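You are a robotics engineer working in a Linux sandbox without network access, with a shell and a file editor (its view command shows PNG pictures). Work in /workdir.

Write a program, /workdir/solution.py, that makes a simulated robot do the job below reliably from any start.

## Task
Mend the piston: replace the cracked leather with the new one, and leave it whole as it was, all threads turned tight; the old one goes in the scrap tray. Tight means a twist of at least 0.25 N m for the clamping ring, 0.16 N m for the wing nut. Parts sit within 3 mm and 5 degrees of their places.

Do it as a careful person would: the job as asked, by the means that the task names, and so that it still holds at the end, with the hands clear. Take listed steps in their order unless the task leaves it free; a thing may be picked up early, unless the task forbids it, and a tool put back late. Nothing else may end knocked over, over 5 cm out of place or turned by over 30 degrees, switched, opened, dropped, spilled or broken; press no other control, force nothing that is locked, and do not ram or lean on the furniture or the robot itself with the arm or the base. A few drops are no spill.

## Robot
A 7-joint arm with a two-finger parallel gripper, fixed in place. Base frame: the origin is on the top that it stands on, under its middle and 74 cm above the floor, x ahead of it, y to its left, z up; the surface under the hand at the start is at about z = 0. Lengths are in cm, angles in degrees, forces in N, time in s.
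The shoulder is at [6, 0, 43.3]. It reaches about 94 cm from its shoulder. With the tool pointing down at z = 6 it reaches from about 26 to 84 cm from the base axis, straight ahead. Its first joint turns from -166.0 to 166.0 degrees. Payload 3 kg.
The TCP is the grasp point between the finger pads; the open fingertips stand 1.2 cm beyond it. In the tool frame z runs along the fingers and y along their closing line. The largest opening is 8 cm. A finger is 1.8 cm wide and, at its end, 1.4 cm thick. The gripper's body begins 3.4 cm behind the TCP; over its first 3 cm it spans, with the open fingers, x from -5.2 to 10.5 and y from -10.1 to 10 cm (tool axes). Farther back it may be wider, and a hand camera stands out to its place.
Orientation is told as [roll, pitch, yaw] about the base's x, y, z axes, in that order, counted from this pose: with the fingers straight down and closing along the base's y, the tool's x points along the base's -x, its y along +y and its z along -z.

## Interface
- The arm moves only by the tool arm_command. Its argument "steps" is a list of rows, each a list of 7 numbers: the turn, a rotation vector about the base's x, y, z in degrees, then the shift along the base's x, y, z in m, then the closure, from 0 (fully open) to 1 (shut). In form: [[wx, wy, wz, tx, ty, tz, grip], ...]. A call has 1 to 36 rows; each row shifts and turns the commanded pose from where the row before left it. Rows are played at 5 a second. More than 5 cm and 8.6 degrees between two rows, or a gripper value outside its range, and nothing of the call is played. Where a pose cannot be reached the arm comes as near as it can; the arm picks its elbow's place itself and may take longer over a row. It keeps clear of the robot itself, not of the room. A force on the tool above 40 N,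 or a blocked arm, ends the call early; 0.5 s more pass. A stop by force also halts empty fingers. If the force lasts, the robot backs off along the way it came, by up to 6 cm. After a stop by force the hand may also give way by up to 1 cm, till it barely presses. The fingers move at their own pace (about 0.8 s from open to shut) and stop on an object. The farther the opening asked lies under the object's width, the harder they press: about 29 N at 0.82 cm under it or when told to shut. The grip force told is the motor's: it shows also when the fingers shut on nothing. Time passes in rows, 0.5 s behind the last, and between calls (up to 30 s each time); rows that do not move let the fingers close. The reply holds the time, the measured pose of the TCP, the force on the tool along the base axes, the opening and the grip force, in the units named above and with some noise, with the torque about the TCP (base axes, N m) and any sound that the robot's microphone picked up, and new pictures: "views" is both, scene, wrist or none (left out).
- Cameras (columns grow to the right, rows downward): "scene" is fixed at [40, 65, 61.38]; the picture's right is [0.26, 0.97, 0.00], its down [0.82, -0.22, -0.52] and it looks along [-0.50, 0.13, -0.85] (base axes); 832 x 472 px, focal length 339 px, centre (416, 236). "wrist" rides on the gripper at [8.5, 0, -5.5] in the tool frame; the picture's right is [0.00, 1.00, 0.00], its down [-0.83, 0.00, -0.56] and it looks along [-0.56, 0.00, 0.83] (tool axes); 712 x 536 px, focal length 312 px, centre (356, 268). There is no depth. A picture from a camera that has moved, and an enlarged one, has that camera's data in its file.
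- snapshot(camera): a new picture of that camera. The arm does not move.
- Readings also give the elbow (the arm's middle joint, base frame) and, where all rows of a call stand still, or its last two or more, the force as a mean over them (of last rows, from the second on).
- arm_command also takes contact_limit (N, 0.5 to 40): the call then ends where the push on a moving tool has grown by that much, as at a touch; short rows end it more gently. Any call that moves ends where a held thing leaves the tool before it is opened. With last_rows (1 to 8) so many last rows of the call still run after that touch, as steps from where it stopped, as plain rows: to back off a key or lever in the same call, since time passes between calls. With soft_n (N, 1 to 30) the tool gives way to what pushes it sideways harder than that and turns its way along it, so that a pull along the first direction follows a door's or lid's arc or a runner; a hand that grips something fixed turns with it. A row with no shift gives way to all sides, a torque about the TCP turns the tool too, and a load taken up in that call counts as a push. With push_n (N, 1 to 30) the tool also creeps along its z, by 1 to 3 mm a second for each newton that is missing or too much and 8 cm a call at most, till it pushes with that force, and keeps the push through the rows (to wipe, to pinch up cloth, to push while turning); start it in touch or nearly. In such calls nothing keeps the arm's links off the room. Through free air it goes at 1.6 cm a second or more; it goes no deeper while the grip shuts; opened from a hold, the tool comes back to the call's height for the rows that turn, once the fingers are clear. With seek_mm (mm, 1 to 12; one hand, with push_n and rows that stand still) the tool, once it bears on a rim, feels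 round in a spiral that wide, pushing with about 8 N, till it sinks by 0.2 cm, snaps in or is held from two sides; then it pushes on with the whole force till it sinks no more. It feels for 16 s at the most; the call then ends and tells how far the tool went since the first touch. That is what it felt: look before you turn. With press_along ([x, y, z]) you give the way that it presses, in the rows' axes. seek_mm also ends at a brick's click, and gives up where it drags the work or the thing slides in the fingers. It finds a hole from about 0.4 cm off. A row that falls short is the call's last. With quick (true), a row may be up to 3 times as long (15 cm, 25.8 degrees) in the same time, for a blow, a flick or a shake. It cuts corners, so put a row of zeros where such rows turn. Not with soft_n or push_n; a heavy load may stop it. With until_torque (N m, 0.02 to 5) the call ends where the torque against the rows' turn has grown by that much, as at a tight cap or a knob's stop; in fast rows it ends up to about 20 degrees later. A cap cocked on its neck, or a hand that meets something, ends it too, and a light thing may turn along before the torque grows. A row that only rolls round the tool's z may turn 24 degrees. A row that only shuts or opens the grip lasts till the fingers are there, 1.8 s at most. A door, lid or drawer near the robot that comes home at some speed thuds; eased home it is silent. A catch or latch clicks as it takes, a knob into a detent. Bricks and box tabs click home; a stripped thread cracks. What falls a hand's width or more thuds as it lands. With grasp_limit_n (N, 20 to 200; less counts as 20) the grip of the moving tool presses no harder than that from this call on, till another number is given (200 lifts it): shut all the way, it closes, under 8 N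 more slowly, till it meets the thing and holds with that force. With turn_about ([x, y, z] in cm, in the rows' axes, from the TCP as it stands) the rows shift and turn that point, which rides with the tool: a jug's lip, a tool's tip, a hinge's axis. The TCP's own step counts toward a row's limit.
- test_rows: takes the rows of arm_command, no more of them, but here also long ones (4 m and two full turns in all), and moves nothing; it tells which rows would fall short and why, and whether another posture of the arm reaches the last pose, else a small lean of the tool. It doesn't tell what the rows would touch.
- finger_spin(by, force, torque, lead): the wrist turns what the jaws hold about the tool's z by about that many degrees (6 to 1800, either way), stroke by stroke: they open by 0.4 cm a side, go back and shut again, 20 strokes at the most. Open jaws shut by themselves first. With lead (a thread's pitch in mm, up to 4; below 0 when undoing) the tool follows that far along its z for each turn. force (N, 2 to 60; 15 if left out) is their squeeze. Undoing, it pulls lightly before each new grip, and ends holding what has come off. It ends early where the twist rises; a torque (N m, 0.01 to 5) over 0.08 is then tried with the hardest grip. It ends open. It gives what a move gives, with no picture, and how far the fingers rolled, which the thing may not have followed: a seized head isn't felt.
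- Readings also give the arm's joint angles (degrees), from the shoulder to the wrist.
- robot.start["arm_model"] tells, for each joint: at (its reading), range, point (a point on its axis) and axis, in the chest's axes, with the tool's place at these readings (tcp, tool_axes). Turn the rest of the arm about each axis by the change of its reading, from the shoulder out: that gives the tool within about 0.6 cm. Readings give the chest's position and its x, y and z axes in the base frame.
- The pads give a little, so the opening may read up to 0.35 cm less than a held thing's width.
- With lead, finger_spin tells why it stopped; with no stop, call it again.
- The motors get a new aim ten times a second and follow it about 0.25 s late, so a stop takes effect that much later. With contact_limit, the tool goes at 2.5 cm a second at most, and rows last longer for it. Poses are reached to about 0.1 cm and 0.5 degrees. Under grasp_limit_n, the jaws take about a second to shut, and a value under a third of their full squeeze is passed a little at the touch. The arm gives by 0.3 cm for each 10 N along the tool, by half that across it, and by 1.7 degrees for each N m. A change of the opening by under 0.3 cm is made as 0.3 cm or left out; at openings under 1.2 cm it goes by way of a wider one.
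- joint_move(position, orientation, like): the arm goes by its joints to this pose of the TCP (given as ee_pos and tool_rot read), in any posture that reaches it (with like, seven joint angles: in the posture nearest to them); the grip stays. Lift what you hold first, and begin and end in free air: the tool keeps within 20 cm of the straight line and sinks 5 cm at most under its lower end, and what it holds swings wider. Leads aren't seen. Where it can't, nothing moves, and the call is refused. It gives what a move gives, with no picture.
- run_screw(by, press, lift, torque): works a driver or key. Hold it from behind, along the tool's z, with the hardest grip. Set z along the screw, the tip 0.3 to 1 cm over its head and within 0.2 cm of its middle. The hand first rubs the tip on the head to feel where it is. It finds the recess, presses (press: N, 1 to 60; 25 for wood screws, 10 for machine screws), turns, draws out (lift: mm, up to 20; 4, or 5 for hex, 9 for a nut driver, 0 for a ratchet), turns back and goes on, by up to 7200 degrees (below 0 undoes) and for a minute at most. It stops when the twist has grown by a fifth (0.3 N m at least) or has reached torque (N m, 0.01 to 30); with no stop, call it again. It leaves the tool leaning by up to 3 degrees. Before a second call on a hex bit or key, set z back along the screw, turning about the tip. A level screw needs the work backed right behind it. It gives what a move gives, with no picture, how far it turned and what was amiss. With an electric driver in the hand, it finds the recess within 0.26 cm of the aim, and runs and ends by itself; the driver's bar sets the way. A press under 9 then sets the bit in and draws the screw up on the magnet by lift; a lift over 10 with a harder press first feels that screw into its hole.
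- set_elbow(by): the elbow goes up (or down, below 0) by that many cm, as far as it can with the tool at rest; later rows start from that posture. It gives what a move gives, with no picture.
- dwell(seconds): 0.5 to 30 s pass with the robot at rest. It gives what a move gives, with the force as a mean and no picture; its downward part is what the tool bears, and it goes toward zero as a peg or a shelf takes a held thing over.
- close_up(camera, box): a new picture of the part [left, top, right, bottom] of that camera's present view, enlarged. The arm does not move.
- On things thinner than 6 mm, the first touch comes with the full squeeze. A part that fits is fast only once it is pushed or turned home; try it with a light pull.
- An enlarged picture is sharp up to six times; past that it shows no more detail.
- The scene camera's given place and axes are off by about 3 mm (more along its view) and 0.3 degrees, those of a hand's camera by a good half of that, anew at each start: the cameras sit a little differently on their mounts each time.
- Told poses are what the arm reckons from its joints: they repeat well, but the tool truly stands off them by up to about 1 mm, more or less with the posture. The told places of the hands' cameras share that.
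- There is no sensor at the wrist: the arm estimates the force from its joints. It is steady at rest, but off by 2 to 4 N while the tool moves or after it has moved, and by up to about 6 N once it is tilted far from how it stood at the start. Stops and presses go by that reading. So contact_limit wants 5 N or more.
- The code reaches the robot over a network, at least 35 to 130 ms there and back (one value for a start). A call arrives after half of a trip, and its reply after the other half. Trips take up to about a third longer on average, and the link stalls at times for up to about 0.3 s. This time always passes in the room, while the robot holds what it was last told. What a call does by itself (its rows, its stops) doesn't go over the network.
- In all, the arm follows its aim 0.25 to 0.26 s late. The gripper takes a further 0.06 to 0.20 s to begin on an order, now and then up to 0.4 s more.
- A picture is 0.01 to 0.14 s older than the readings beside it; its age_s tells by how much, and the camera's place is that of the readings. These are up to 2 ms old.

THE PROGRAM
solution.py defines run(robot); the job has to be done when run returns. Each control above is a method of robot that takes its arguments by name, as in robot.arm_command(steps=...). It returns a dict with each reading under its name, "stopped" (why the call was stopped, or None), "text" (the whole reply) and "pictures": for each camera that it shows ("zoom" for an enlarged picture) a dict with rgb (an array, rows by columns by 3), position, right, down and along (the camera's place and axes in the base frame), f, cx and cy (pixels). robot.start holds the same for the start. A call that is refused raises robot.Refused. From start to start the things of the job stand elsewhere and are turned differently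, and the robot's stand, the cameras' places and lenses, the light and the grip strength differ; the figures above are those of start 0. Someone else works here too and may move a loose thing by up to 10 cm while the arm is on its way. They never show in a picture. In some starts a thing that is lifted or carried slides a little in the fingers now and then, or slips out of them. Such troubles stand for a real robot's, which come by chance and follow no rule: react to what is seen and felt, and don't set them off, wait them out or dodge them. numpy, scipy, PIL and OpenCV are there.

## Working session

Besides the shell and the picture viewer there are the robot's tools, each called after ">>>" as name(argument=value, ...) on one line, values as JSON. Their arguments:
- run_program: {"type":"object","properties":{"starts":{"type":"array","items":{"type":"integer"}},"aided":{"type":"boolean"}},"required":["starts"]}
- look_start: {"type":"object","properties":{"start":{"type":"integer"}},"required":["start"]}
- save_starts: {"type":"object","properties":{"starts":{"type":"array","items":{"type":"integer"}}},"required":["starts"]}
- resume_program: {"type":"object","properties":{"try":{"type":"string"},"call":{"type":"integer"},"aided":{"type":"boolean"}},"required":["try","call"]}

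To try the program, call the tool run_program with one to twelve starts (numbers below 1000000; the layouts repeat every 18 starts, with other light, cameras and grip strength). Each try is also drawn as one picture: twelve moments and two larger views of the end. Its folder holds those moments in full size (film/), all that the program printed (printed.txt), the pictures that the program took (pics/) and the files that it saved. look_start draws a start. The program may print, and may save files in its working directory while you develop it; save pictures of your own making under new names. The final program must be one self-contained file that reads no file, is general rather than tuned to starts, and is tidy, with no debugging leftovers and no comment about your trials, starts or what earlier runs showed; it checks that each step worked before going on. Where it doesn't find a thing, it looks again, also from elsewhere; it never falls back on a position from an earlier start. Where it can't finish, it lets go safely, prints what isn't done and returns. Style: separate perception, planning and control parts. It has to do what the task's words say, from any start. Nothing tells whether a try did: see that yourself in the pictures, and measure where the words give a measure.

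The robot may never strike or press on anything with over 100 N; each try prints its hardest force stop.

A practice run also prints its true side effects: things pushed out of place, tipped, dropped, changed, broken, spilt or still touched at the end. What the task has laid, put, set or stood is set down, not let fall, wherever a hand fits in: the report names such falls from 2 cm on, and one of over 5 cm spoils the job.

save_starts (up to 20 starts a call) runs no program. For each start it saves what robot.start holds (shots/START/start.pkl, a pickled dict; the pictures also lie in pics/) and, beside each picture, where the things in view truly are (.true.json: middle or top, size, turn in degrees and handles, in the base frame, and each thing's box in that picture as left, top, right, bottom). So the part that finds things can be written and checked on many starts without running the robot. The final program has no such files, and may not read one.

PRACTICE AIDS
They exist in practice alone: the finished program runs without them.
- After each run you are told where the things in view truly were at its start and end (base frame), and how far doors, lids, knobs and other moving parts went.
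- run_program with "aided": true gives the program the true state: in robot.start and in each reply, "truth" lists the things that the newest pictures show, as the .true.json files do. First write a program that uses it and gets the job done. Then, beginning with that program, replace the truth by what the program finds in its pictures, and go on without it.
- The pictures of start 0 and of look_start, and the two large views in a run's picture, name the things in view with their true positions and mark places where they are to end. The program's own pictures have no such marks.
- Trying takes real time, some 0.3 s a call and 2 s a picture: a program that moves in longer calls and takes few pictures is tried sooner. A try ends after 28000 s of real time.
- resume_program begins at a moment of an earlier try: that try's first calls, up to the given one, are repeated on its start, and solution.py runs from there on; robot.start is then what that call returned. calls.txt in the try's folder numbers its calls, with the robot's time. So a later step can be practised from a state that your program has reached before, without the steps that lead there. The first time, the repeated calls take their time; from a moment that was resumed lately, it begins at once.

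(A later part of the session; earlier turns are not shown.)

```bash
cd /workdir; cat src/c_parts.py
```

```text
def leather_cup(colour):
    profile = [(0.85, 0.0), (2.55, 0.0), (2.9, 0.45), (2.9, 1.74), (2.65, 1.74), (2.55, 0.42), (0.85, 0.42)]
    return Shape([(profile, 0)], [band(1.2, 0.42, colour), band(1.9, 0.42, colour), band(2.77, 1.74, colour)])


OLD_LEATHER_SHAPE = leather_cup(BLACK)
NEW_LEATHER_SHAPE = leather_cup(TAN)
RING_SHAPE = Shape([([(0.85, 0.0), (2.44, 0.0), (2.38, 2.8), (0.83, 2.8)], 0)],
                   [band(1.05, 2.8, BRASS), band(2.15, 2.8, BRASS)])
RING_HOLES = band(1.6, 2.8, DARK_GREY + BLACK)
RUBBER_SHAPE = Shape([([(0.67, 0.0), (2.82, 0.0), (2.82, 0.5), (0.67, 0.5)], 0)],
                     [band(1.0, 0.5, RED), band(2.45, 0.5, RED)])
WEIGHT_SHAPE = Shape([([(0.67, 0.0), (2.12, 0.0), (2.12, 0.88), (1.92, 1.1), (1.22, 1.1), (1.19, 1.47),
                        (0.67, 1.5)], 0)], [band(0.9, 1.5, DARK_GREY), band(1.7, 1.12, DARK_GREY)])
NUT_SHAPE = Shape([([(0.53, 0.0), (1.05, 0.0), (1.05, 1.22), (0.53, 1.22)], 0),
                   ([(1.0, 0.4), (1.96, 0.75), (2.48, 1.75), (2.15, 2.4), (1.45, 2.22), (1.0, 1.27)], 0.48)],
                  [band(0.78, 1.22, GREY)])
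ROD_SHAPE = Shape([([(0.0, 7.7), (0.6, 7.7), (0.6, 11.8), (0.47, 11.8), (0.47, 13.4), (0.0, 13.4)], 0)], [])
STACK = ROD_SHAPE + RUBBER_SHAPE.raised(9.2) + WEIGHT_SHAPE.raised(9.7) + NUT_SHAPE.raised(11.8)
PISTON = STACK + Shape([([(0.0, 6.0), (2.9, 6.0), (2.9, 7.7), (0.0, 7.7)], 0)],
                       [band(3.8, 0.9, GREEN), band(9.0, 0.0, WOOD)])
TRAY_HALF = np.array([6.5, 5.5])
TRAY_HEIGHT, TRAY_FLOOR = 2.5, 0.4
PISTON_HEIGHT = 14.2
PISTON_HULL = np.concatenate([Shape.circle(r, z, 16)[0] for r, z in ((7.5, 0.0), (3.6, PISTON_HEIGHT))])
STACK_HULL = np.concatenate([Shape.circle(r, z, 16)[0] for r, z in ((3.0, 6.0), (2.5, PISTON_HEIGHT))])


def fit_quality(picture, shape, pose):
    """0 to 1: high only where both the edges and the colours are those of the shape."""
    edges = edge_match(picture, shape, pose, NO_SHIFT, 0.06)[0]
    return math.sqrt(edges * colour_match(picture, shape, pose)[0])


def locate(picture, shape, around, reach):
    """The likeliest upright pose of a shape within reach of a place (at its height), and its quality."""
    shifts = grid(span(reach, 0.3), span(reach, 0.3), [0.0])[:, :, 0]
    likely = colour_match(picture, shape, Pose.upright(around), shifts.reshape(-1, 3))
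    likely = ndimage.gaussian_filter(likely.reshape(shifts.shape[:2]), 1.0)
    peaks = likely == ndimage.maximum_filter(likely, 7)
    found = []
    for shift in shifts[peaks][np.argsort(-likely[peaks])[:6]]:
        poses = [Pose.upright(around + shift, yaw) for yaw in (range(0, 180, 12) if shape.winged else [0])]
        pose = best_pose([picture], shape, poses, grid(span(0.9, 0.1), span(0.9, 0.1), [0.0]), 0.1)
        pose = refine([picture], shape, pose, [0.3, 0.3, 0, 0, 0, 6.0 * shape.winged])
        found.append((pose, fit_quality(picture, shape, pose)))
    return max(found, key=lambda item: item[1])


def locate_held(picture, shape, expected):
    """The pose of a part between the fingers, where it may have slid or swung, and its quality."""
    closing, found = picture.tool.axes[:, 1], []
    for slide, swing in ((0.3, 5), (1.2, 20)):
        slides = grid(span(slide, 0.08), span(slide, 0.08)) @ np.array([np.cross(closing, UP), UP])
        poses = [expected.nudged(np.r_[0, 0, 0, angle * closing]) for angle in span(swing, 5)]
        pose = best_pose([picture], shape, poses, slides, 0.07)
        found.append(refine([picture], shape, pose, [0.3] * 3 + [2.0] * 3))
    pose = max(found, key=lambda pose: edge_match(picture, shape, pose, NO_SHIFT, 0.025)[0])
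    return pose, fit_quality(picture, shape, pose)


def locate_on_rod(picture, shape, piston, heights):
    """The likeliest pose of a part on the piston's rod at one of the heights, and its quality."""
    poses = [Pose.upright(piston, yaw) for yaw in (range(0, 180, 6) if shape.winged else [0])]
    pose = best_pose([picture], shape, poses, grid([0.0], [0.0], heights), 0.08)
    pose = refine([picture], shape, pose, [0, 0, 0.3, 0, 0, 6.0 * shape.winged])
    return pose, fit_quality(picture, shape, pose)


def colour_spots(pictures, shape, around, reach):
    """The places where the pictures agree on a spot of the shape's colour and size, the plainest first."""
    cell = 0.5
    cells = at_height(around, 1.0) + grid(span(reach, cell), span(reach, cell), [0.0])[:, :, 0]
    alike, sightings = np.zeros((2, *cells.shape[:2]))
    for picture in pictures:
        pixels = picture.project(cells)
        alike += picture.shows(pixels) * picture.sample(likeness(picture.colour, shape.colour), pixels)
        sightings += picture.shows(pixels)
    inner, outer = (ndimage.gaussian_filter(alike / sightings.clip(1.5), share * shape.radius / cell)
                    for share in (0.5, 1.3))
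    contrast = inner - 1.5 * outer
    peaks = (contrast == ndimage.maximum_filter(contrast, 9)) & (contrast > 0.08)
    return cells[peaks][np.argsort(-contrast[peaks])]


def evidence(picture, shape, pose):
    """How much of the picture a pose explains: each edge that is found adds to it, each one missing takes away."""
    share = len(outline(picture, shape, pose)[0]) / len(shape.points)
    return (2 * share * (edge_match(picture, shape, pose, NO_SHIFT, 0.04) - 0.2)
            + 0.6 * colour_match(picture, shape, pose))[0]


def locate_astray(pictures, shape, around, steepest):
    """The pose of a part that may lie any way up, from close pictures, and its quality.

    Lying flat on the table is likelier than leaning on something, so those poses get a head start.
    """
    def attitudes(lean):
        count = 30 if shape.winged else max(round(24 * math.sin(math.radians(lean))), 1)
        return [turn(360 * index / count * UP) @ turn([lean, 0.0, 0.0]) for index in range(count)]

    def alike(picture):
        image = (likeness(picture.colour, shape.colour) * picture.open_view).astype(np.float32)
        blur = 0.55 * shape.radius * picture.scale(around)
        return picture.sample(cv2.GaussianBlur(image, (0, 0), blur), picture.project(cells))

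    cells = at_height(around, 2.0) + grid(span(2.4, 0.2), span(2.4, 0.2), span(1.4, 0.2)).reshape(-1, 3)
    middle, found = cells[sum(map(alike, pictures)).argmax()], []
    for lean in range(0, steepest + 1, 15):
        poses = [Pose(middle - axes @ shape.middle, axes) for axes in attitudes(lean)]
        pose = best_pose(pictures, shape, poses, grid(*[span(0.9, 0.3)] * 3), 0.2)
        pose = best_pose(pictures, shape, [pose], grid(*[span(0.3, 0.1)] * 3), 0.08)
        for _ in range(2):
            pose = refine(pictures, shape, pose, [0.3] * 3 + [6.0] * 3)
        found.append((pose, 0.0))
        if lean % 180 == 0:
            poses = [Pose(at_height(middle, shape.height if lean else 0.0), axes) for axes in attitudes(lean)]
            pose = best_pose(pictures, shape, poses, grid(span(1.5, 0.12), span(1.5, 0.12), [0.0]), 0.1)
            found.append((refine(pictures, shape, pose, [0.3, 0.3, 0.1, 0, 0, 6.0 * shape.winged]), 0.08))
    pose, _ = max(found, key=lambda item: item[1] + np.mean([evidence(picture, shape, item[0]) for picture in pictures]))
    return pose, np.mean([fit_quality(picture, shape, pose) for picture in pictures])


def locate_tray(picture, around, reach):
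    """The likeliest pose of the scrap tray and its quality: a rectangle that is blue from foot to rim."""
    cell = 0.3
    cells = at_height(around, 0) + grid(span(reach + 9, cell), span(reach + 9, cell), [0.0])[:, :, 0]
    foot, rim = (picture.project(cells + z * UP) for z in (0.6, TRAY_HEIGHT))
    blue = np.minimum(*(likeness(picture.sample(picture.colour, pixels), BLUE) for pixels in (foot, rim)))
    votes = ((2 * blue - 1) * (picture.shows(foot) & picture.shows(rim))).astype(np.float32)
    near, found = grid(span(10.2, cell), span(10.2, cell), [0.0])[:, :, 0], []
    for yaw in range(0, 180, 3):
        beyond = (np.abs(Pose.upright(np.zeros(3), yaw).inward(near)[..., :2]) - TRAY_HALF).max(-1)
        inside, border = beyond < 0, (beyond >= 0) & (beyond < 1.2)
        kernel = (inside / inside.sum() - border / border.sum()).astype(np.float32) / 2
        score = cv2.filter2D(votes, -1, kernel, borderType=cv2.BORDER_CONSTANT)
        best = np.unravel_index(score.argmax(), score.shape)
        found.append((Pose.upright(cells[best], yaw), score[best]))
    return max(found, key=lambda item: item[1])


def calibrate(pictures, rough):
    """The piston's pose and the camera's mount, from close pictures taken at several headings."""
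    pairings = []
    for picture in pictures:
        pose = best_pose([picture], STACK, [rough], grid(span(0.9, 0.06), span(0.9, 0.06), [0.0]), 0.05)
        pose = refine([picture], STACK, pose, [0.3, 0.3, 0.3, 0, 0, 3.0])
        pairings.append((picture, nearby_edges(picture, STACK, pose, 0.05)))
    return solve(pairings, rough, [1.0, 1.0, 0.06, 0, 0, 5.0], np.full(6, 0.2))


class Survey:
    """What pictures from above tell of the piston's surroundings: bare table, and tall things.

    Space is clear wherever some picture looks through it onto the table or onto something low.
    """

    REACH, HEIGHT = 55, 30

    def __init__(self, pictures, piston):
        self.corner = at_height(piston, 0) - (self.REACH, self.REACH, 0)
        cells = at_height(piston, 0) + grid(span(self.REACH, 1), span(self.REACH, 1), np.arange(self.HEIGHT + 1))
        clear, covered = np.zeros((2, *cells.shape[:3]), bool)
        wood, sightings = np.zeros((2, *cells.shape[:2]))
        for picture in pictures:
            pixels = picture.project(cells)
            shown = picture.shows(pixels)
            tall = picture.sample(self._tall_things(picture, piston), pixels) > 0.5
            clear |= shown & ~tall
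            covered |= shown & tall
            in_sight = (shown & ~tall)[:, :, 0]
            wood += in_sight * picture.sample(likeness(picture.colour, WOOD), pixels[:, :, 0])
            sightings += in_sight
        footing = ndimage.binary_opening((covered & ~clear)[:, :, 0], iterations=1)
        footing = ndimage.binary_dilation(footing, iterations=1)
        self._to_tall = ndimage.distance_transform_edt(clear | ~footing[:, :, None]) - 0.5
        bare = ndimage.median_filter(wood > 0.6 * sightings, 3)
        self._to_not_bare = ndimage.distance_transform_edt(np.pad(bare, 1))[1:-1, 1:-1] - 0.5
        self._table = cells[:, :, 0, :2]

    @staticmethod
    def _tall_things(picture, piston):
        low = (likeness(picture.colour, WARM + BLUE) > 0.5) | picture.hull(piston + PISTON_HULL)
        low = cv2.morphologyEx(low.astype(np.uint8), cv2.MORPH_CLOSE, np.ones((5, 5), np.uint8))
        _, labels, stats, _ = cv2.connectedComponentsWithStats(low)
        drawn_on_something = stats[labels, cv2.CC_STAT_AREA] < 0.03 * low.size
        return ((low == 0) | drawn_on_something).astype(np.float32)

    def _look_up(self, field, points):
        index = np.moveaxis((points - self.corner)[..., :field.ndim], -1, 0)
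        return ndimage.map_coordinates(field, index, order=1, mode="nearest")

    def room(self, points):
        """The distance from each point to the nearest tall thing."""
        return np.hypot(self._look_up(self._to_tall, points).clip(0), (points[..., 2] - self.HEIGHT).clip(0))

    def bare(self, points):
        """The radius of bare table round each point."""
        return self._look_up(self._to_not_bare, points)

    def mark_taken(self, points):
        """Counts the table as not bare under these points."""
        distance = np.linalg.norm(self._table[:, :, None] - points[:, :2], axis=-1).min(-1)
        self._to_not_bare = np.minimum(self._to_not_bare, distance - 1.0)
```

```bash
cd /workdir; cat src/d_planning.py src/e_control.py
```

```text
# ----------------------------------------------------------------------------------------------
# Planning
# ----------------------------------------------------------------------------------------------

class Unfinished(Exception):
    """The job cannot go on."""


@dataclass(frozen=True)
class Stance:
    """Where a point that rides with the tool is to be, and how the tool is to be turned."""
    position: np.ndarray
    heading: float
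    tilt: float

    def raised(self, height):
        return replace(self, position=self.position + height * UP)

    def at(self, z):
        return replace(self, position=at_height(self.position, z))

    def tool(self, point):
        axes = tool_axes(self.heading, self.tilt)
        return Pose(self.position - axes @ point, axes)

    def toward(self, other, share):
        return Stance(*(a + (b - a) * share for a, b in
                        ((self.position, other.position), (self.heading, other.heading), (self.tilt, other.tilt))))


@dataclass(frozen=True)
class Hold:
    """A way of gripping a part that lies askew."""
    stance: Stance
    width: float
    release_tilt: float     # the tilt of the hand that brings the part most nearly upright
    cost: float


TCP = np.zeros(3)


class Kinematics:
    """The arm's joints, from the model that the robot gives."""

    def __init__(self, start):
        model = start["arm_model"]
        chest = Pose(np.array(start["chest position"]), np.array(start["chest axes"]).T)
        self.rest, self.limits = np.array(model["at"]), np.array(model["range"])
        self.points = chest.outward(np.array(model["point"]))
        self.axes = np.array(model["axis"]) @ chest.axes.T
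        self.tool = Pose(chest.outward(np.array(model["tcp"])), chest.axes @ np.array(model["tool_axes"]).T)
        self.shoulder = self.points[0]

    def bearing(self, point):
        return azimuth(point - self.shoulder)

    def forward(self, angles):
        """For each row of joint angles: the joints' points and axes, the TCP and the tool's axes."""
        rotation, shift = np.tile(np.eye(3), (len(angles), 1, 1)), np.zeros((len(angles), 3))
        points, axes = [], []
        for point, axis, change in zip(self.points, self.axes, (angles - self.rest).T):
            points.append(rotation @ point + shift)
            axes.append(rotation @ axis)
            joint = turn(axes[-1] * change[:, None])
            rotation = joint @ rotation
            shift = np.einsum("nij,nj->ni", joint, shift - points[-1]) + points[-1]
        return np.stack(points, 1), np.stack(axes, 1), rotation @ self.tool.position + shift, rotation @ self.tool.axes

    def inverse(self, positions, tools, headings):
        """Joint angles with the elbow up, the joints' points, and how far each pose is missed."""
        angles = np.array([(bearing, 35.0, 0.0, 100.0, 0.0, 45.0, bearing - heading)
                           for bearing, heading in zip(map(self.bearing, positions), headings)])
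        for _ in range(40):
            points, axes, tcp, tool = self.forward(angles)
            error = np.hstack([positions - tcp, 30 * Rotation.from_matrix(tools @ tool.swapaxes(1, 2)).as_rotvec()])
            jacobian = np.concatenate([np.cross(axes, tcp[:, None] - points), 30 * axes], -1)
            jacobian[:, 2] = 0.0
            change = np.linalg.solve(jacobian @ jacobian.swapaxes(1, 2) + 4 * np.eye(7), jacobian @ error[..., None])
            change = np.degrees(change[..., 0])
            angles += change / np.maximum(np.abs(change).max(1, keepdims=True) / 10, 1)
        return angles, points, np.linalg.norm(error, axis=1)


class Planner:
    """Chooses stances and ways that the arm reaches and that keep clear of the things on the table.

    Things are upright cylinders (x, y, radius, height); the arm and the hand are balls (x, y, z, radius).
    """

    HAND = np.array([(0.0, y, -5.8, 2.6) for y in span(7.5, 2.5)] + [(0.0, y, -8.8, 3.2) for y in span(6, 3)]
                    + [(-3.2, y, -6.0, 2.2) for y in span(2, 2)] + [(4.5, 0, -6.2, 2.2), (8.3, 0, -6.3, 2.9)]
                    + [(0.0, 0.0, -13.5, 5.2), (0.0, 0.0, -19.0, 5.5), (0.0, 0.0, -24.0, 5.5)])
    PALM_CORNERS = np.array([(-5.2, 0.0, -3.4), (10.5, 0.0, -3.4)])
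    LOW_TILTS = (-24.0, 85.0)
    STRAIGHTEST_ELBOW = 30.0
    EASY_JOINTS = {3: (42.0, 155.0), 4: (-80.0, 80.0), 5: (-10.0, 150.0)}

    def __init__(self, kinematics):
        self.kinematics = kinematics
        self.survey = None
        self.things = {}

    def note(self, name, position, radius, height):
        self.things[name] = np.array([[position[0], position[1], radius, height]])

    def note_piston(self, position):
        self.note("piston", position, 3.0, PISTON_HEIGHT)
        self.note("piston's foot", position, 6.5, 1.6)

    def note_tray(self, tray):
        rim = [(x, y, 0.0) for x in span(6.4, 0.8) for y in (-5.4, 5.4)]
        rim += [(x, y, 0.0) for x in (-6.4, 6.4) for y in span(4.8, 0.8)]
        self.things["tray"] = np.array([(x, y, 0.15, TRAY_HEIGHT) for x, y, _ in tray.outward(np.array(rim))])

    def forget(self, name):
        self.things.pop(name, None)

    @staticmethod
    def fingertips(tool, opening):
        """The corners of the two fingertips."""
        corners = [(x, side * (opening / 2 + out), 1.2) for side in (-1, 1) for x in (-0.9, 0.9) for out in (0.0, 1.4)]
        return tool.outward(np.array(corners))

    def clutter(self, tool, opening):
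        """How nearly the hand comes down on something other than bare table; 0 where it is well clear."""
        balls = tool.outward(self.HAND[:, :3])
        low = balls[balls[:, 2] - self.HAND[:, 3] < 2.5]
        return (3 * (2 - self.survey.bare(self.fingertips(tool, opening))).clip(0).mean()
                + 0.2 * (3 - self.survey.bare(low)).clip(0).sum())

    def touchdown(self, tilt, held):
        """The TCP's height at which the tilted hand, or the points that it holds, meet the table."""
        tool = Pose(np.zeros(3), tool_axes(0.0, tilt))
        corners = np.vstack([tool.outward(np.vstack([held, self.PALM_CORNERS])), self.fingertips(tool, 0.0)])
        return -min(corners[:, 2].min(), (tool.outward(self.HAND[:, :3])[:, 2] - self.HAND[:, 3]).min())

    def headings(self, position, step):
        """The headings that the wrist allows there."""
        low, high = self.kinematics.bearing(position) - self.kinematics.limits[6, ::-1]
        return np.arange(low + 10, high - 10, step)

    def half_turn(self, position, yaw):
        """The heading, as near along this yaw as the wrist allows, that leaves room for half a turn to the left."""
        low, high = self.headings(position, 1)[[0, -1]] - (0, 180)
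        return float(np.clip(yaw + 180 * round(((low + high) / 2 - yaw) / 180), low, high))

    def _gaps(self, balls, ignore):
        gaps = np.full(balls.shape[:-1], 50.0) if self.survey is None else self.survey.room(balls[..., :3])
        for name, cylinders in self.things.items():
            if name not in ignore:
                beside = np.linalg.norm(balls[..., None, :2] - cylinders[:, :2], axis=-1) - cylinders[:, 2]
                above = balls[..., None, 2] - cylinders[:, 3]
                gap = np.hypot(beside.clip(0), above.clip(0)) + np.maximum(beside, above).clip(max=0)
                gaps = np.minimum(gaps, gap.min(-1))
        return gaps - balls[..., 3]

    def assess(self, stances, point, opening, ignore=(), load=0.0):
        """For each stance the least gap to any thing, and the strain on the joints (infinite out of reach)."""
        tools = [stance.tool(point) for stance in stances]
        positions, axes = np.array([tool.position for tool in tools]), np.array([tool.axes for tool in tools])
        angles, joints, missed = self.kinematics.inverse(positions, axes, [stance.heading for stance in stances])
        fingers = [(0.0, side * (opening / 2 + out), z, radius) for side in (-1, 1)
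                   for out, z, radius in ((0.7, 0.4, 0.9), (0.9, -1.0, 1.1), (1.3, -2.5, 1.4))]
        hand = np.vstack([self.HAND, fingers + ([(*point, load)] if load else [])])
        hand = np.dstack([positions[:, None] + hand[:, :3] @ axes.swapaxes(1, 2), np.tile(hand[:, 3], (len(tools), 1))])
        forearm = np.stack([joints[:, 4] + share * (joints[:, 3] - joints[:, 4]) for share in np.linspace(0, 1, 8)], 1)
        forearm = np.dstack([forearm, np.full(forearm.shape[:2], 6.5)])
        gaps = np.minimum(self._gaps(np.hstack([hand, forearm]), ignore).min(1), (forearm @ (0, 0, 1, -1)).min(1))
        low, high = self.kinematics.limits.T
        spare = np.minimum(angles - low, high - angles).min(1)
        strain = (1 - spare / 20).clip(0) + sum(np.abs(angles[:, joint] - angles[:, joint].clip(*easy)) / 15
                                                for joint, easy in self.EASY_JOINTS.items())
        reached = (missed < 0.1) & (spare > 0) & (angles[:, 3] > self.STRAIGHTEST_ELBOW)
        return gaps, np.where(reached, strain, np.inf)

    def choose(self, stances, point, opening, ignore=(), costs=0.0, enough=3.0):
        """The stance with the most room and the least strain and cost; None if none has room."""
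        gaps, strain = self.assess(stances, point, opening, ignore)
        merit = np.where(gaps > -0.2, np.minimum(gaps, enough), -np.inf) - strain - costs
        return stances[merit.argmax()] if np.isfinite(merit.max()) else None

    def holds(self, shape, pose):
        """The ways of gripping a part across its axis as it lies, with the fingertips above what it lies on."""
        points, axis = pose.outward(shape.points), pose.axes[:, 2]
        floor = points[:, 2].min() if points[:, 2].min() > 0.4 else 0.0
        for heading in self.headings(pose.position, 6):
            closing = direction(heading + 90)
            askew = math.sqrt(1 - ((closing @ pose.axes)[:2] ** 2).max()) * 3 if shape.winged else abs(closing @ axis)
            if askew > 0.5:
                continue
            across = points @ closing
            contact = np.mean([points[side > side.max() - 0.15].mean(0) for side in (across, -across)], 0)
            lean = math.degrees(math.atan2(axis @ direction(heading), axis[2]))
            for tilt in (self.LOW_TILTS[0], -12.0, 0.0, 20.0, 40.0):
                tip = tool_axes(heading, tilt) @ (-0.9 * np.clip(tilt / 20, -1, 1), 0.0, 1.2)
                stance = Stance(contact - tip * np.clip(1 + (contact[2] - floor - 0.1) / tip[2], 0.25, 1), heading, tilt)
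                upright = wrapped(tilt - lean - 30) + 30
                release = float(np.clip(upright, *self.LOW_TILTS))
                cost = abs(upright - release) / 12 + max(release - 45, 0) / 40 + 3 * askew + abs(tilt) / 50
                clutter = 0.0 if floor else self.clutter(stance.tool(TCP), np.ptp(across) + 1.4)
                yield Hold(stance, np.ptp(across), release, cost + clutter)

    def tilted_stroke(self, position, tilt, point, arc):
        """The middle heading of the best arc for turning the tilted hand about the piston."""
        headings = self.headings(position, 5)
        stances = [Stance(position, heading, tilt) for heading in headings]
        gaps, strain = self.assess(stances, point, FULL_OPENING, ("piston",))
        merit = np.minimum(gaps, 5.0) - strain.clip(max=50)
        merit = ndimage.minimum_filter1d(merit, round(arc / 5) + 1, mode="constant", cval=-99)
        return headings[(merit - 0.004 * np.abs(headings - self.kinematics.bearing(position))).argmax()]

    def within_easy_reach(self, place):
        shoulder = self.kinematics.shoulder
        reach = np.clip(apart(place, shoulder), 36.0, 66.0)
        return at_height(shoulder + reach * direction(self.kinematics.bearing(place)), place[2])

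    def _crossings(self, start, goal):
        """Ways across, the lowest first: straight, or with the hand upright while it turns."""
        lowest = max(start.position[2], goal.position[2])
        for z in [lowest] + [z for z in (7.0, 11.0, 15.0, 18.0, 22.0, 27.0, 33.0) if z > lowest + 1]:
            ends = [start.at(z), goal.at(z)]
            yield ends
            yield [ends[0], *(Stance(self.within_easy_reach(end.position), end.heading, 0.0) for end in ends), ends[1]]

    def way(self, start, goal, point, opening, load):
        """The stances that lead to the goal: up, across where there is room and no added strain, and down."""
        tried, end_gaps = [], None
        for corners in self._crossings(start, goal):
            stances = [a.toward(b, share) for a, b in zip(corners, corners[1:])
                       for share in np.linspace(0, 1, 24 // (len(corners) - 1))]
            gaps, strain = self.assess(stances, point, opening, load=load)
            end_gaps = gaps[[0, -1]] if end_gaps is None else end_gaps
            leeway = np.linspace(0, 12, len(stances))
            wanted = np.minimum(np.minimum(end_gaps[0] + leeway, end_gaps[1] + leeway[::-1]) - 0.3, 2.0)
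            strain = strain.clip(max=10)
            fault = (wanted - gaps).clip(0).max() + max(strain.max() - strain[[0, -1]].max() - 0.5, 0)
            tried.append((fault, corners + [goal]))
            if not fault:
                break
        return min(tried, key=lambda item: item[0])[1]

    def parking_places(self, piston):
        """Places on the bare table with room round them for the hand, the best first."""
        places = at_height(piston, 0) + grid(span(36, 1.5), span(36, 1.5), [0.0]).reshape(-1, 3)
        reach = np.linalg.norm((places - self.kinematics.shoulder)[:, :2], axis=1)
        beside_things = self._gaps(np.c_[places, np.zeros(len(places))], ())
        beside_tall = self.survey.room(places + 10 * UP)
        from_piston = np.linalg.norm(places - at_height(piston, 0), axis=1)
        usable = (self.survey.bare(places) > 5) & (beside_things > 5) & (reach > 30) & (reach < 68)
        cost = (np.abs(from_piston - 17) + 2 * (8 - beside_things).clip(0) + 2 * (9 - self.survey.bare(places)).clip(0)
                + (22 - beside_tall).clip(0) + 0.5 * (np.abs(reach - 48) - 8).clip(0))
        return places[usable][np.argsort(cost[usable])]


# ----------------------------------------------------------------------------------------------
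# Control
# ----------------------------------------------------------------------------------------------

class Setback(Exception):
    """A step went wrong in a way that allows another attempt."""


class Slipped(Setback):
    """The held part has left the fingers."""


class Arm:
    """Moves the tool and the fingers, and keeps track of the pose that the robot has been told."""

    def __init__(self, robot, kinematics):
        self.robot, self.reading = robot, robot.start
        self.closure = float(np.clip(1 - self.opening / FULL_OPENING, 0, 1))
        self.held_width = None
        self.kinematics = kinematics
        self._aim_at_tool()

    @property
    def tool(self):
        axes = Rotation.from_euler("xyz", self.reading["tool_rot"], degrees=True).as_matrix() @ FINGERS_DOWN
        return Pose(np.array(self.reading["ee_pos"], float), axes)

    @property
    def opening(self):
        return self.reading["gripper_width"]

    @property
    def twist(self):
        """The twist about the vertical with which the work resists being screwed down."""
        return self.reading["moment"][2]

    def stance(self, point=TCP):
        return Stance(self.aim.outward(point), self.heading, self.tilt)

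    def _aim_at_tool(self):
        self.aim = self.tool
        near_heading = self.kinematics.bearing(self.aim.position) - self.reading["joint angles"][6]
        _, closing, fingers = self.aim.axes.T
        heading = math.degrees(math.atan2(-closing[0], closing[1]))
        self.heading = heading + 360 * round((near_heading - heading) / 360)
        self.tilt = math.degrees(math.atan2(-fingers @ direction(heading), -fingers[2]))

    def _play(self, rows, **options):
        self.reading = self.robot.arm_command(steps=[[*map(float, row), self.closure] for row in rows], **options)
        short = any(key.startswith("out of reach") for key in self.reading)
        return self.reading["stopped"] or ("the pose is out of reach" if short else None)

    def _check_hold(self, stop):
        if self.held_width and ("left the tool" in (stop or "") or self.opening < 0.6 * self.held_width):
            self.held_width = None
            raise Slipped("the part slipped from the fingers")

    def move(self, goal, point=TCP, step=3.0, rate=8.0, **options):
        """Goes straight to a stance, by so many cm and degrees a row. Tells why it stopped early, if it did."""
        start, origin = self.stance(point), self.aim
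        angle = math.hypot(goal.heading - start.heading, goal.tilt - start.tilt)
        length = np.linalg.norm(goal.position - start.position)
        count = max(math.ceil(max(length / step, angle / rate)), 1)
        tools = [origin] + [start.toward(goal, share).tool(point) for share in np.linspace(0, 1, count + 1)]
        rows = [(*Rotation.from_matrix(b.axes @ a.axes.T).as_rotvec(degrees=True), *(b.position - a.position) / 100)
                for a, b in zip(tools, tools[1:])]
        stop = None
        while rows and not stop:
            stop, rows = self._play(rows[:36], **options), rows[36:]
        if not stop:
            self.aim, self.heading, self.tilt = tools[-1], goal.heading, goal.tilt
        elif "line" in stop and angle < 0.5:
            way = (goal.position - start.position) / length
            self.aim = Pose(origin.position + way * ((self.tool.position - origin.position) @ way), tools[-1].axes)
        else:
            self._aim_at_tool()
        self._check_hold(stop)
        return stop

    def move_freely(self, goal, point=TCP, **options):
        """A move through free air, which also corrects what is known of the commanded pose."""
        stop = self.move(goal, point, **options)
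        tool = self.tool
        miss = np.r_[tool.position - self.aim.position,
                     Rotation.from_matrix(tool.axes @ self.aim.axes.T).as_rotvec(degrees=True)]
        if stop or np.linalg.norm(miss[:3]) > 1.5 or np.linalg.norm(miss[3:]) > 5:
            self._aim_at_tool()
            raise Setback(f"the arm was held up: {stop or 'it did not get there'}")
        self.aim = self.aim.nudged(0.5 * miss)

    def lower(self, z, point=TCP, step=0.5, beyond=0.0):
        """Brings the point down to that height or so much beyond, slowly at the end, or until it touches.

        The force reading jumps at times, so a touch that comes early only counts when it is felt twice.
        Tells the point's height at the end.
        """
        touch = math.inf
        while True:
            slow = self.stance(point).position[2] < z + 0.7
            goal = self.stance(point).at(z - beyond if slow else z + 0.5)
            stop = self.move(goal, point, step=0.08 if slow else step, contact_limit=6)
            height = self.tool.outward(point)[2]
            if (slow and not stop) or (stop and (height < z + 0.1 or height > touch - 0.15)):
                return height
            if stop:
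                touch, step = height, 0.15

    def rise(self, height):
        """Goes up, and stops where something holds it back."""
        if self.move(self.stance().raised(height), step=0.5, contact_limit=12):
            raise Setback("something held the hand back as it rose")

    @property
    def wound_up(self):
        """Whether the elbow has wandered far round from its usual place."""
        return abs(self.reading["joint angles"][2]) > 70

    def unwind(self):
        tool = self.tool
        usual = self.kinematics.inverse(tool.position[None], tool.axes[None], [self.heading])[0][0]
        self.reading = self.robot.joint_move(position=self.reading["ee_pos"], orientation=self.reading["tool_rot"],
                                             like=usual.tolist())
        self._aim_at_tool()

    def feel_for_hole(self):
        stop = self._play([(0,) * 6] * 3, push_n=6, seek_mm=3, press_along=[0, 0, -1])
        self._aim_at_tool()
        self._check_hold(stop)

    def open(self, width=FULL_OPENING):
        self.held_width = None
        self.closure = float(np.clip(1 - width / FULL_OPENING, 0, 1))
        self._work_fingers()

    def grip(self, width, tolerance):
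        """Shuts the fingers. Tells whether they hold something of that width."""
        self.closure = 1.0
        self._work_fingers()
        self.held_width = self.opening if abs(self.opening - width) < tolerance else None
        return self.held_width is not None

    def _work_fingers(self):
        if self._play([(0,) * 6]):
            self._aim_at_tool()

    def comes_up(self):
        """Pulls lightly at what is gripped. Tells whether it is free; if not, the pull is let off again."""
        start, height = self.stance(), self.tool.position[2]
        self.move(start.raised(0.4))
        if self.tool.position[2] - height > 0.22:
            return True
        self.move(start)
        return False


class Eye:
    """Takes pictures with the hand camera."""

    def __init__(self, robot, arm):
        self.robot, self.arm = robot, arm
        self.mount = np.zeros(6)
        self.first = Picture(robot.start["pictures"]["wrist"], arm.tool, arm.opening, self.mount)
        self.wood = self.first.wood

    def _picture(self, shot):
        return Picture(shot, self.arm.tool, self.arm.opening, self.mount, self.wood)

    def wide(self):
        picture = self._picture(self.robot.snapshot(camera="wrist")["pictures"]["wrist"])
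        self.wood = picture.wood
        return picture

    def close(self, point, radius):
        """An enlarged picture of what lies within the radius of a point."""
        frame = np.array(self.first.colour.shape[1::-1])
        seen_from_first = self.first.tool.outward(self.arm.tool.inward(point))
        half = frame / 2 * np.clip(2 * radius * self.first.scale(seen_from_first) / frame[1], 1 / 6, 1)
        centre = np.clip(self.first.project(seen_from_first), half, frame - half)
        box = [int(side) for side in (*(centre - half), *(centre + half))]
        return self._picture(self.robot.close_up(camera="wrist", box=box)["pictures"]["zoom"])
```

```bash
cd /workdir; sed -n 1,330p src/f_job.py
```

```text
# ----------------------------------------------------------------------------------------------
# The job
# ----------------------------------------------------------------------------------------------

@dataclass(frozen=True)
class Thread:
    pitch: float
    entry: float        # height of the part's underside where the thread takes
    arc: float          # turn of one stroke
    rate: float         # degrees a row while it runs freely
    twist: float        # what it is tightened to: the twist asked, and a margin for the reading

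    @property
    def lead(self):
        return self.pitch * self.arc / 360


@dataclass(frozen=True, eq=False)
class Part:
    name: str
    shape: Shape
    seat: float         # height of its underside on the finished piston
    width: float        # opening of the fingers that hold it
    grip: float         # height of the TCP over its underside
    tilt: float = 0.0   # a tilted hand lets the rod pass in front of the palm
    setback: float = 0.0
    thread: Thread = None
    lowest: float = 0.0  # below this height it is gripped higher up, clear of what is round it
    marks: tuple = ()
    reversible: bool = False

    @property
    def point(self):
        """The middle of its underside in the tool's frame, when it is held."""
        return np.array([-self.setback, 0.0, -self.grip]) @ tool_axes(0.0, self.tilt)

    @property
    def rest(self):
        """The height down to which it slides on the rod without being turned."""
        return self.thread.entry if self.thread else self.seat

    @property
    def clear_width(self):
        """An opening in which it can turn freely."""
        return min(2 * self.shape.radius + 1.7, FULL_OPENING)

    @property
    def table_width(self):
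        """The opening with which it is picked off the table."""
        return min(self.width + 2.0, self.clear_width)


NUT = Part("wing nut", NUT_SHAPE, 11.8, 1.95, 1.4, thread=Thread(0.15, 12.7, 180.0, 22.5, 0.55))
WEIGHT = Part("valve weight", WEIGHT_SHAPE, 9.7, 4.0, 1.4)
RUBBER = Part("valve rubber", RUBBER_SHAPE, 9.2, 5.3, 1.25, reversible=True)
RING = Part("clamping ring", RING_SHAPE, 6.4, 4.85, 2.3, 40.0, 0.1, Thread(0.2, 7.2, 90.0, 8.2, 0.6),
            lowest=7.2, marks=(RING_HOLES,))
OLD_LEATHER = Part("cracked leather", OLD_LEATHER_SHAPE, 6.0, 5.65, 1.8, 40.0, 0.3)
NEW_LEATHER = replace(OLD_LEATHER, name="new leather", shape=NEW_LEATHER_SHAPE)

ROD_TOP = 13.4
OVER_ROD = ROD_TOP + 0.8
OVERVIEW = 38.0
SURE = 0.58     # the least quality of a sighting that is believed
DOUBT = 0.25    # how far a height that is seen may be off
ATTEMPTS = 6


class Job:
    """The steps of the repair. Each starts from what it sees, so it can be tried again."""

    def __init__(self, robot):
        self.kinematics = Kinematics(robot.start)
        self.arm = Arm(robot, self.kinematics)
        self.eye = Eye(robot, self.arm)
        self.planner = Planner(self.kinematics)
        self.piston = self.tray = self.carried = self.lean_heading = self.trouble = None
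        self.lying = {}

    def steps(self):
        steps = [("find the piston, the tray and the new leather", self.look_over, ())]
        steps += [(f"take off the {part.name}", self.take_off, (part,)) for part in (NUT, WEIGHT, RUBBER, RING)]
        steps += [("put the cracked leather in the scrap tray", self.scrap, (OLD_LEATHER,))]
        steps += [(f"fit the {part.name}", self.fit, (part,)) for part in (NEW_LEATHER, RING, RUBBER, WEIGHT, NUT)]
        return steps + [("clear the hand", self.withdraw, ())]

    def attempt(self, step, arguments):
        self.trouble = None
        for _ in range(ATTEMPTS):
            try:
                if self.trouble:
                    self.free_hand()
                if self.piston and self.arm.wound_up:
                    self.travel(self.view_stance(self.piston.position))
                    self.arm.unwind()
                return step(*arguments)
            except Setback as setback:
                self.trouble = setback
        raise Unfinished(str(self.trouble))

    # Moving about

    def travel(self, goal, point=TCP):
        load = self.carried.shape.radius if self.carried else (self.arm.held_width or 0.0) / 2
        for stance in self.planner.way(self.arm.stance(point), goal, point, self.arm.opening, load):
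            here = self.arm.stance(point)
            turned = math.hypot(stance.heading - here.heading, stance.tilt - here.tilt)
            if stance is goal or np.linalg.norm(stance.position - here.position) > 0.5 or turned > 20:
                self.arm.move_freely(stance, point)

    def rise_clear(self, z):
        height = z - self.arm.stance().position[2]
        if height > 0:
            self.arm.rise(height)

    def near_rod(self):
        return self.piston is not None and apart(self.arm.tool.position, self.piston.position) < 6

    def free_hand(self):
        """Sets down what is carried, lets go of anything else and lifts the hand off it."""
        part = self.carried if self.arm.held_width else None
        self.carried = part
        if part:
            self.rise_clear(part.grip + (OVER_ROD if self.near_rod() else 4.0))
            self.park(part)
        elif self.arm.held_width and not self.near_rod():
            self.put_down_here()
        else:
            self.arm.open(FULL_OPENING if self.near_rod() else min(self.arm.opening + 1.0, FULL_OPENING))
            self.rise_clear(17.0 if self.near_rod() else 7.0)

    def put_down_here(self):
        if self.arm.held_width:
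            self.arm.lower(2.5, beyond=1.5)
        self.release()
        self.rise_clear(17.0)

    def withdraw(self):
        self.rise_clear(17.0)
        self.arm.move_freely(self.arm.stance().at(30.0))

    # Looking

    def view_stance(self, place, z=OVERVIEW):
        """The stance above a place, or as near to it as the arm comes with ease."""
        return Stance(self.planner.within_easy_reach(at_height(place, z)), self.kinematics.bearing(place), 20.0)

    def view(self, place, z=OVERVIEW):
        self.travel(self.view_stance(place, z))
        return self.eye.wide()

    def viewpoints(self, piston):
        ahead = Pose.upright(piston, self.kinematics.bearing(piston))
        return ahead.outward(np.array([(2.0, 0, 0), (8, 18, 0), (22, 0, 0), (2, -20, 0)]))

    def views(self, first=None):
        """Pictures from above the place where a thing was, then from all round the piston."""
        if first is not None:
            yield self.view(first, 26.0)
        for place in self.viewpoints(self.piston.position):
            yield self.view(place)

    def find_piston(self):
        scan = (self.view(self.kinematics.shoulder + 42 * direction(bearing)) for bearing in (20, 65, -25, -70, 110))
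        for picture in itertools.chain([self.eye.first], scan):
            pose, quality = locate(picture, PISTON, picture.on_plane(picture.centre * (1, 0.75), 0.0), 50)
            if quality > SURE:
                picture = self.view(self.viewpoints(pose.position)[0])
                pose, quality = locate(picture, PISTON, pose.position, 6)
                if quality > SURE:
                    return pose, picture
        raise Setback("the piston is not to be seen")

    def find_tray(self, pictures):
        for picture in pictures:
            tray, quality = locate_tray(picture, picture.on_plane(picture.centre, 0.0), 36)
            if quality > 0.55:
                self.tray = tray
                self.planner.note_tray(tray)
                return
        raise Setback("the scrap tray is not to be seen")

    def find(self, part, pictures):
        for picture in pictures:
            picture = picture.without(self.piston.position + STACK_HULL)
            pose, quality = locate(picture, part.shape.surrounded(WOOD), picture.on_plane(picture.centre, 0.0), 30)
            if quality > SURE:
                return self.note(part, pose)
        raise Setback(f"the {part.name} is not to be seen")

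    def note(self, part, pose):
        self.lying[part] = pose
        self.planner.note(part.name, pose.position, part.shape.radius, part.shape.height)

    def lose(self, part):
        """Forgets where a part lay, and tells that place."""
        self.planner.forget(part.name)
        return self.lying.pop(part).position

    def look_over(self):
        self.piston, picture = self.find_piston()
        self.planner.note_piston(self.piston.position)
        pictures = [picture] + [self.view(place) for place in self.viewpoints(self.piston.position)[1:]]
        self.planner.survey = Survey(pictures, self.piston.position)
        self.find_tray(itertools.chain(pictures, self.views()))
        self.find(NEW_LEATHER, itertools.chain(pictures, self.views()))
        self.lean_heading = self.planner.tilted_stroke(self.on_axis(RING.lowest), RING.tilt, RING.point,
                                                       RING.thread.arc + 40) + 20
        self.measure_piston()

    def measure_piston(self):
        """Finds the piston's axis, the way its wings stand, and how the camera sits on the hand."""
        def picture_from(z, heading, tilt):
            self.travel(Stance(self.on_axis(z), heading, tilt))
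            return self.eye.close(self.on_axis(10.7), 4.8)

        pictures = [picture_from(18.0, self.lean_heading, RING.tilt)]
        self.piston, quality = locate(pictures[0], STACK, self.piston.position, 1.5)
        if quality < SURE:
            raise Setback("the piston does not look as it should")
        start = self.planner.half_turn(self.piston.position, self.piston.yaw)
        pictures += [picture_from(z, start + turned, 0.0) for z, turned in ((16.5, 180), (18.0, 90), (16.5, 0))]
        self.arm.lower(13.4)
        pictures.append(self.eye.close(self.on_axis(11.5), 4.0))
        self.rise_clear(16.5)
        self.piston, self.eye.mount = calibrate(pictures, self.piston)

    def on_axis(self, z):
        return self.piston.position + z * UP

    def height_on_rod(self, part):
        """The height at which the part is seen on the piston's rod; None if it is not there."""
        first = self.arm.heading if self.near_rod() else self.lean_heading
        for heading in (first, first + (100 if first < self.kinematics.bearing(self.piston.position) + 45 else -100)):
            self.travel(Stance(self.on_axis(17.5), heading, 0.0))
            picture = self.eye.close(self.on_axis((part.seat + ROD_TOP) / 2 + 0.5), 5.0)
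            pose, quality = locate_on_rod(picture, part.shape, self.piston.position,
                                          np.arange(part.seat - 0.3, ROD_TOP + 0.1, 0.06))
            if quality > SURE:
                if part.shape.winged:
                    self.piston = Pose.upright(self.piston.position, pose.yaw)
                return pose.position[2] - self.piston.position[2]
        return None

    def held_point(self, part):
        """Where the middle of the carried part's underside is in the tool's frame, and how far the part leans."""
        expected = Pose.upright(self.arm.tool.outward(part.point), self.arm.heading)
        picture = self.eye.close(expected.outward(part.shape.middle), part.shape.radius + 1.2)
        pose, quality = locate_held(picture, part.shape, expected)
        return (self.arm.tool.inward(pose.position), pose.lean) if quality > 0.5 else (part.point, 0.0)

    # Taking parts off the piston and putting them on

    def stroke_stance(self, part, z, screwing_on):
        """The stance in which the hand takes hold of a part that is on the rod at that height."""
        if part.tilt:
            heading = self.lean_heading - (part.thread.arc / 2 if part.thread else 0.0)
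        else:
            heading = self.planner.half_turn(self.piston.position, self.piston.yaw)
        if screwing_on and part.thread:
            heading += part.thread.arc
        return Stance(self.on_axis(max(z, part.lowest)), heading, part.tilt)

    def take_hold(self, part, stance):
        self.arm.open(part.clear_width)
        self.travel(stance.at(OVER_ROD + 0.6), part.point)
        if self.arm.lower(stance.position[2], part.point) > stance.position[2] + 0.3:
            raise Setback(f"the hand met something on its way to the {part.name}")
        self.arm.move_freely(stance, part.point)
        self.close_on(part)

    def close_on(self, part, hold=None):
        if not (self.arm.grip(hold.width - 0.3, 0.8) if hold else self.arm.grip(part.width, 0.35)):
            raise Setback(f"the fingers did not get hold of the {part.name}")

    def regrip(self, part, z, heading):
        self.arm.open(part.clear_width)
        self.arm.move_freely(Stance(self.on_axis(max(z, part.lowest)), heading, part.tilt), part.point,
                             rate=part.thread.rate)
        self.close_on(part)

    def screw(self, part, angle, press=0.0, **options):
        """Turns the gripped part along its thread; a positive angle undoes it."""
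        stance = self.arm.stance(part.point).raised(part.thread.pitch * angle / 360 - press)
        return self.arm.move(replace(stance, heading=stance.heading + angle), part.point,
                             rate=part.thread.rate, **options)

    def lift_off(self, part, z):
        self.take_hold(part, self.stroke_stance(part, z, False))
        if part.thread:
            self.unscrew(part, z)
        self.carried = part
        self.rise_clear(OVER_ROD + part.grip + 0.4)

    def unscrew(self, part, z):
        thread, start = part.thread, self.arm.heading
        if z > thread.entry - DOUBT and self.arm.comes_up():
            return
        while z < thread.entry + 2 * DOUBT:
            if self.screw(part, thread.arc):
                raise Setback(f"the {part.name} does not turn")
            z += thread.lead
            if z > thread.entry - DOUBT and self.arm.comes_up():
                return
            self.regrip(part, min(z, thread.entry), start)
        raise Setback(f"the {part.name} does not come off")

    def slide_on(self, part):
        """Brings the carried part down the rod as far as it goes without turning."""
        rest = self.on_axis(part.rest)
        stance = self.stroke_stance(part, OVER_ROD + 0.4, True)
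        self.travel(stance, part.point)
        for _ in range(2):
            point, lean = self.held_point(part)
            if lean > 5 or np.linalg.norm(point - part.point) > 0.7:
                raise Setback(f"the {part.name} sits badly in the fingers")
            self.arm.move_freely(stance.at(OVER_ROD), point)
            for _ in range(4):
                if self.arm.lower(rest[2], point, step=0.25, beyond=0.8) < rest[2] + DOUBT:
                    return
                self.arm.feel_for_hole()
            self.rise_clear(OVER_ROD + part.grip + 0.4)
            self.arm.move_freely(stance, part.point)
        raise Setback(f"the {part.name} does not go over the rod")

    def screw_down(self, part, z):
        """Turns the gripped part down its thread until it is tight; it is at this height or above."""
        thread, start = part.thread, self.arm.heading
        for stroke in range(math.ceil((z - part.seat + 3 * DOUBT) / thread.lead)):
```

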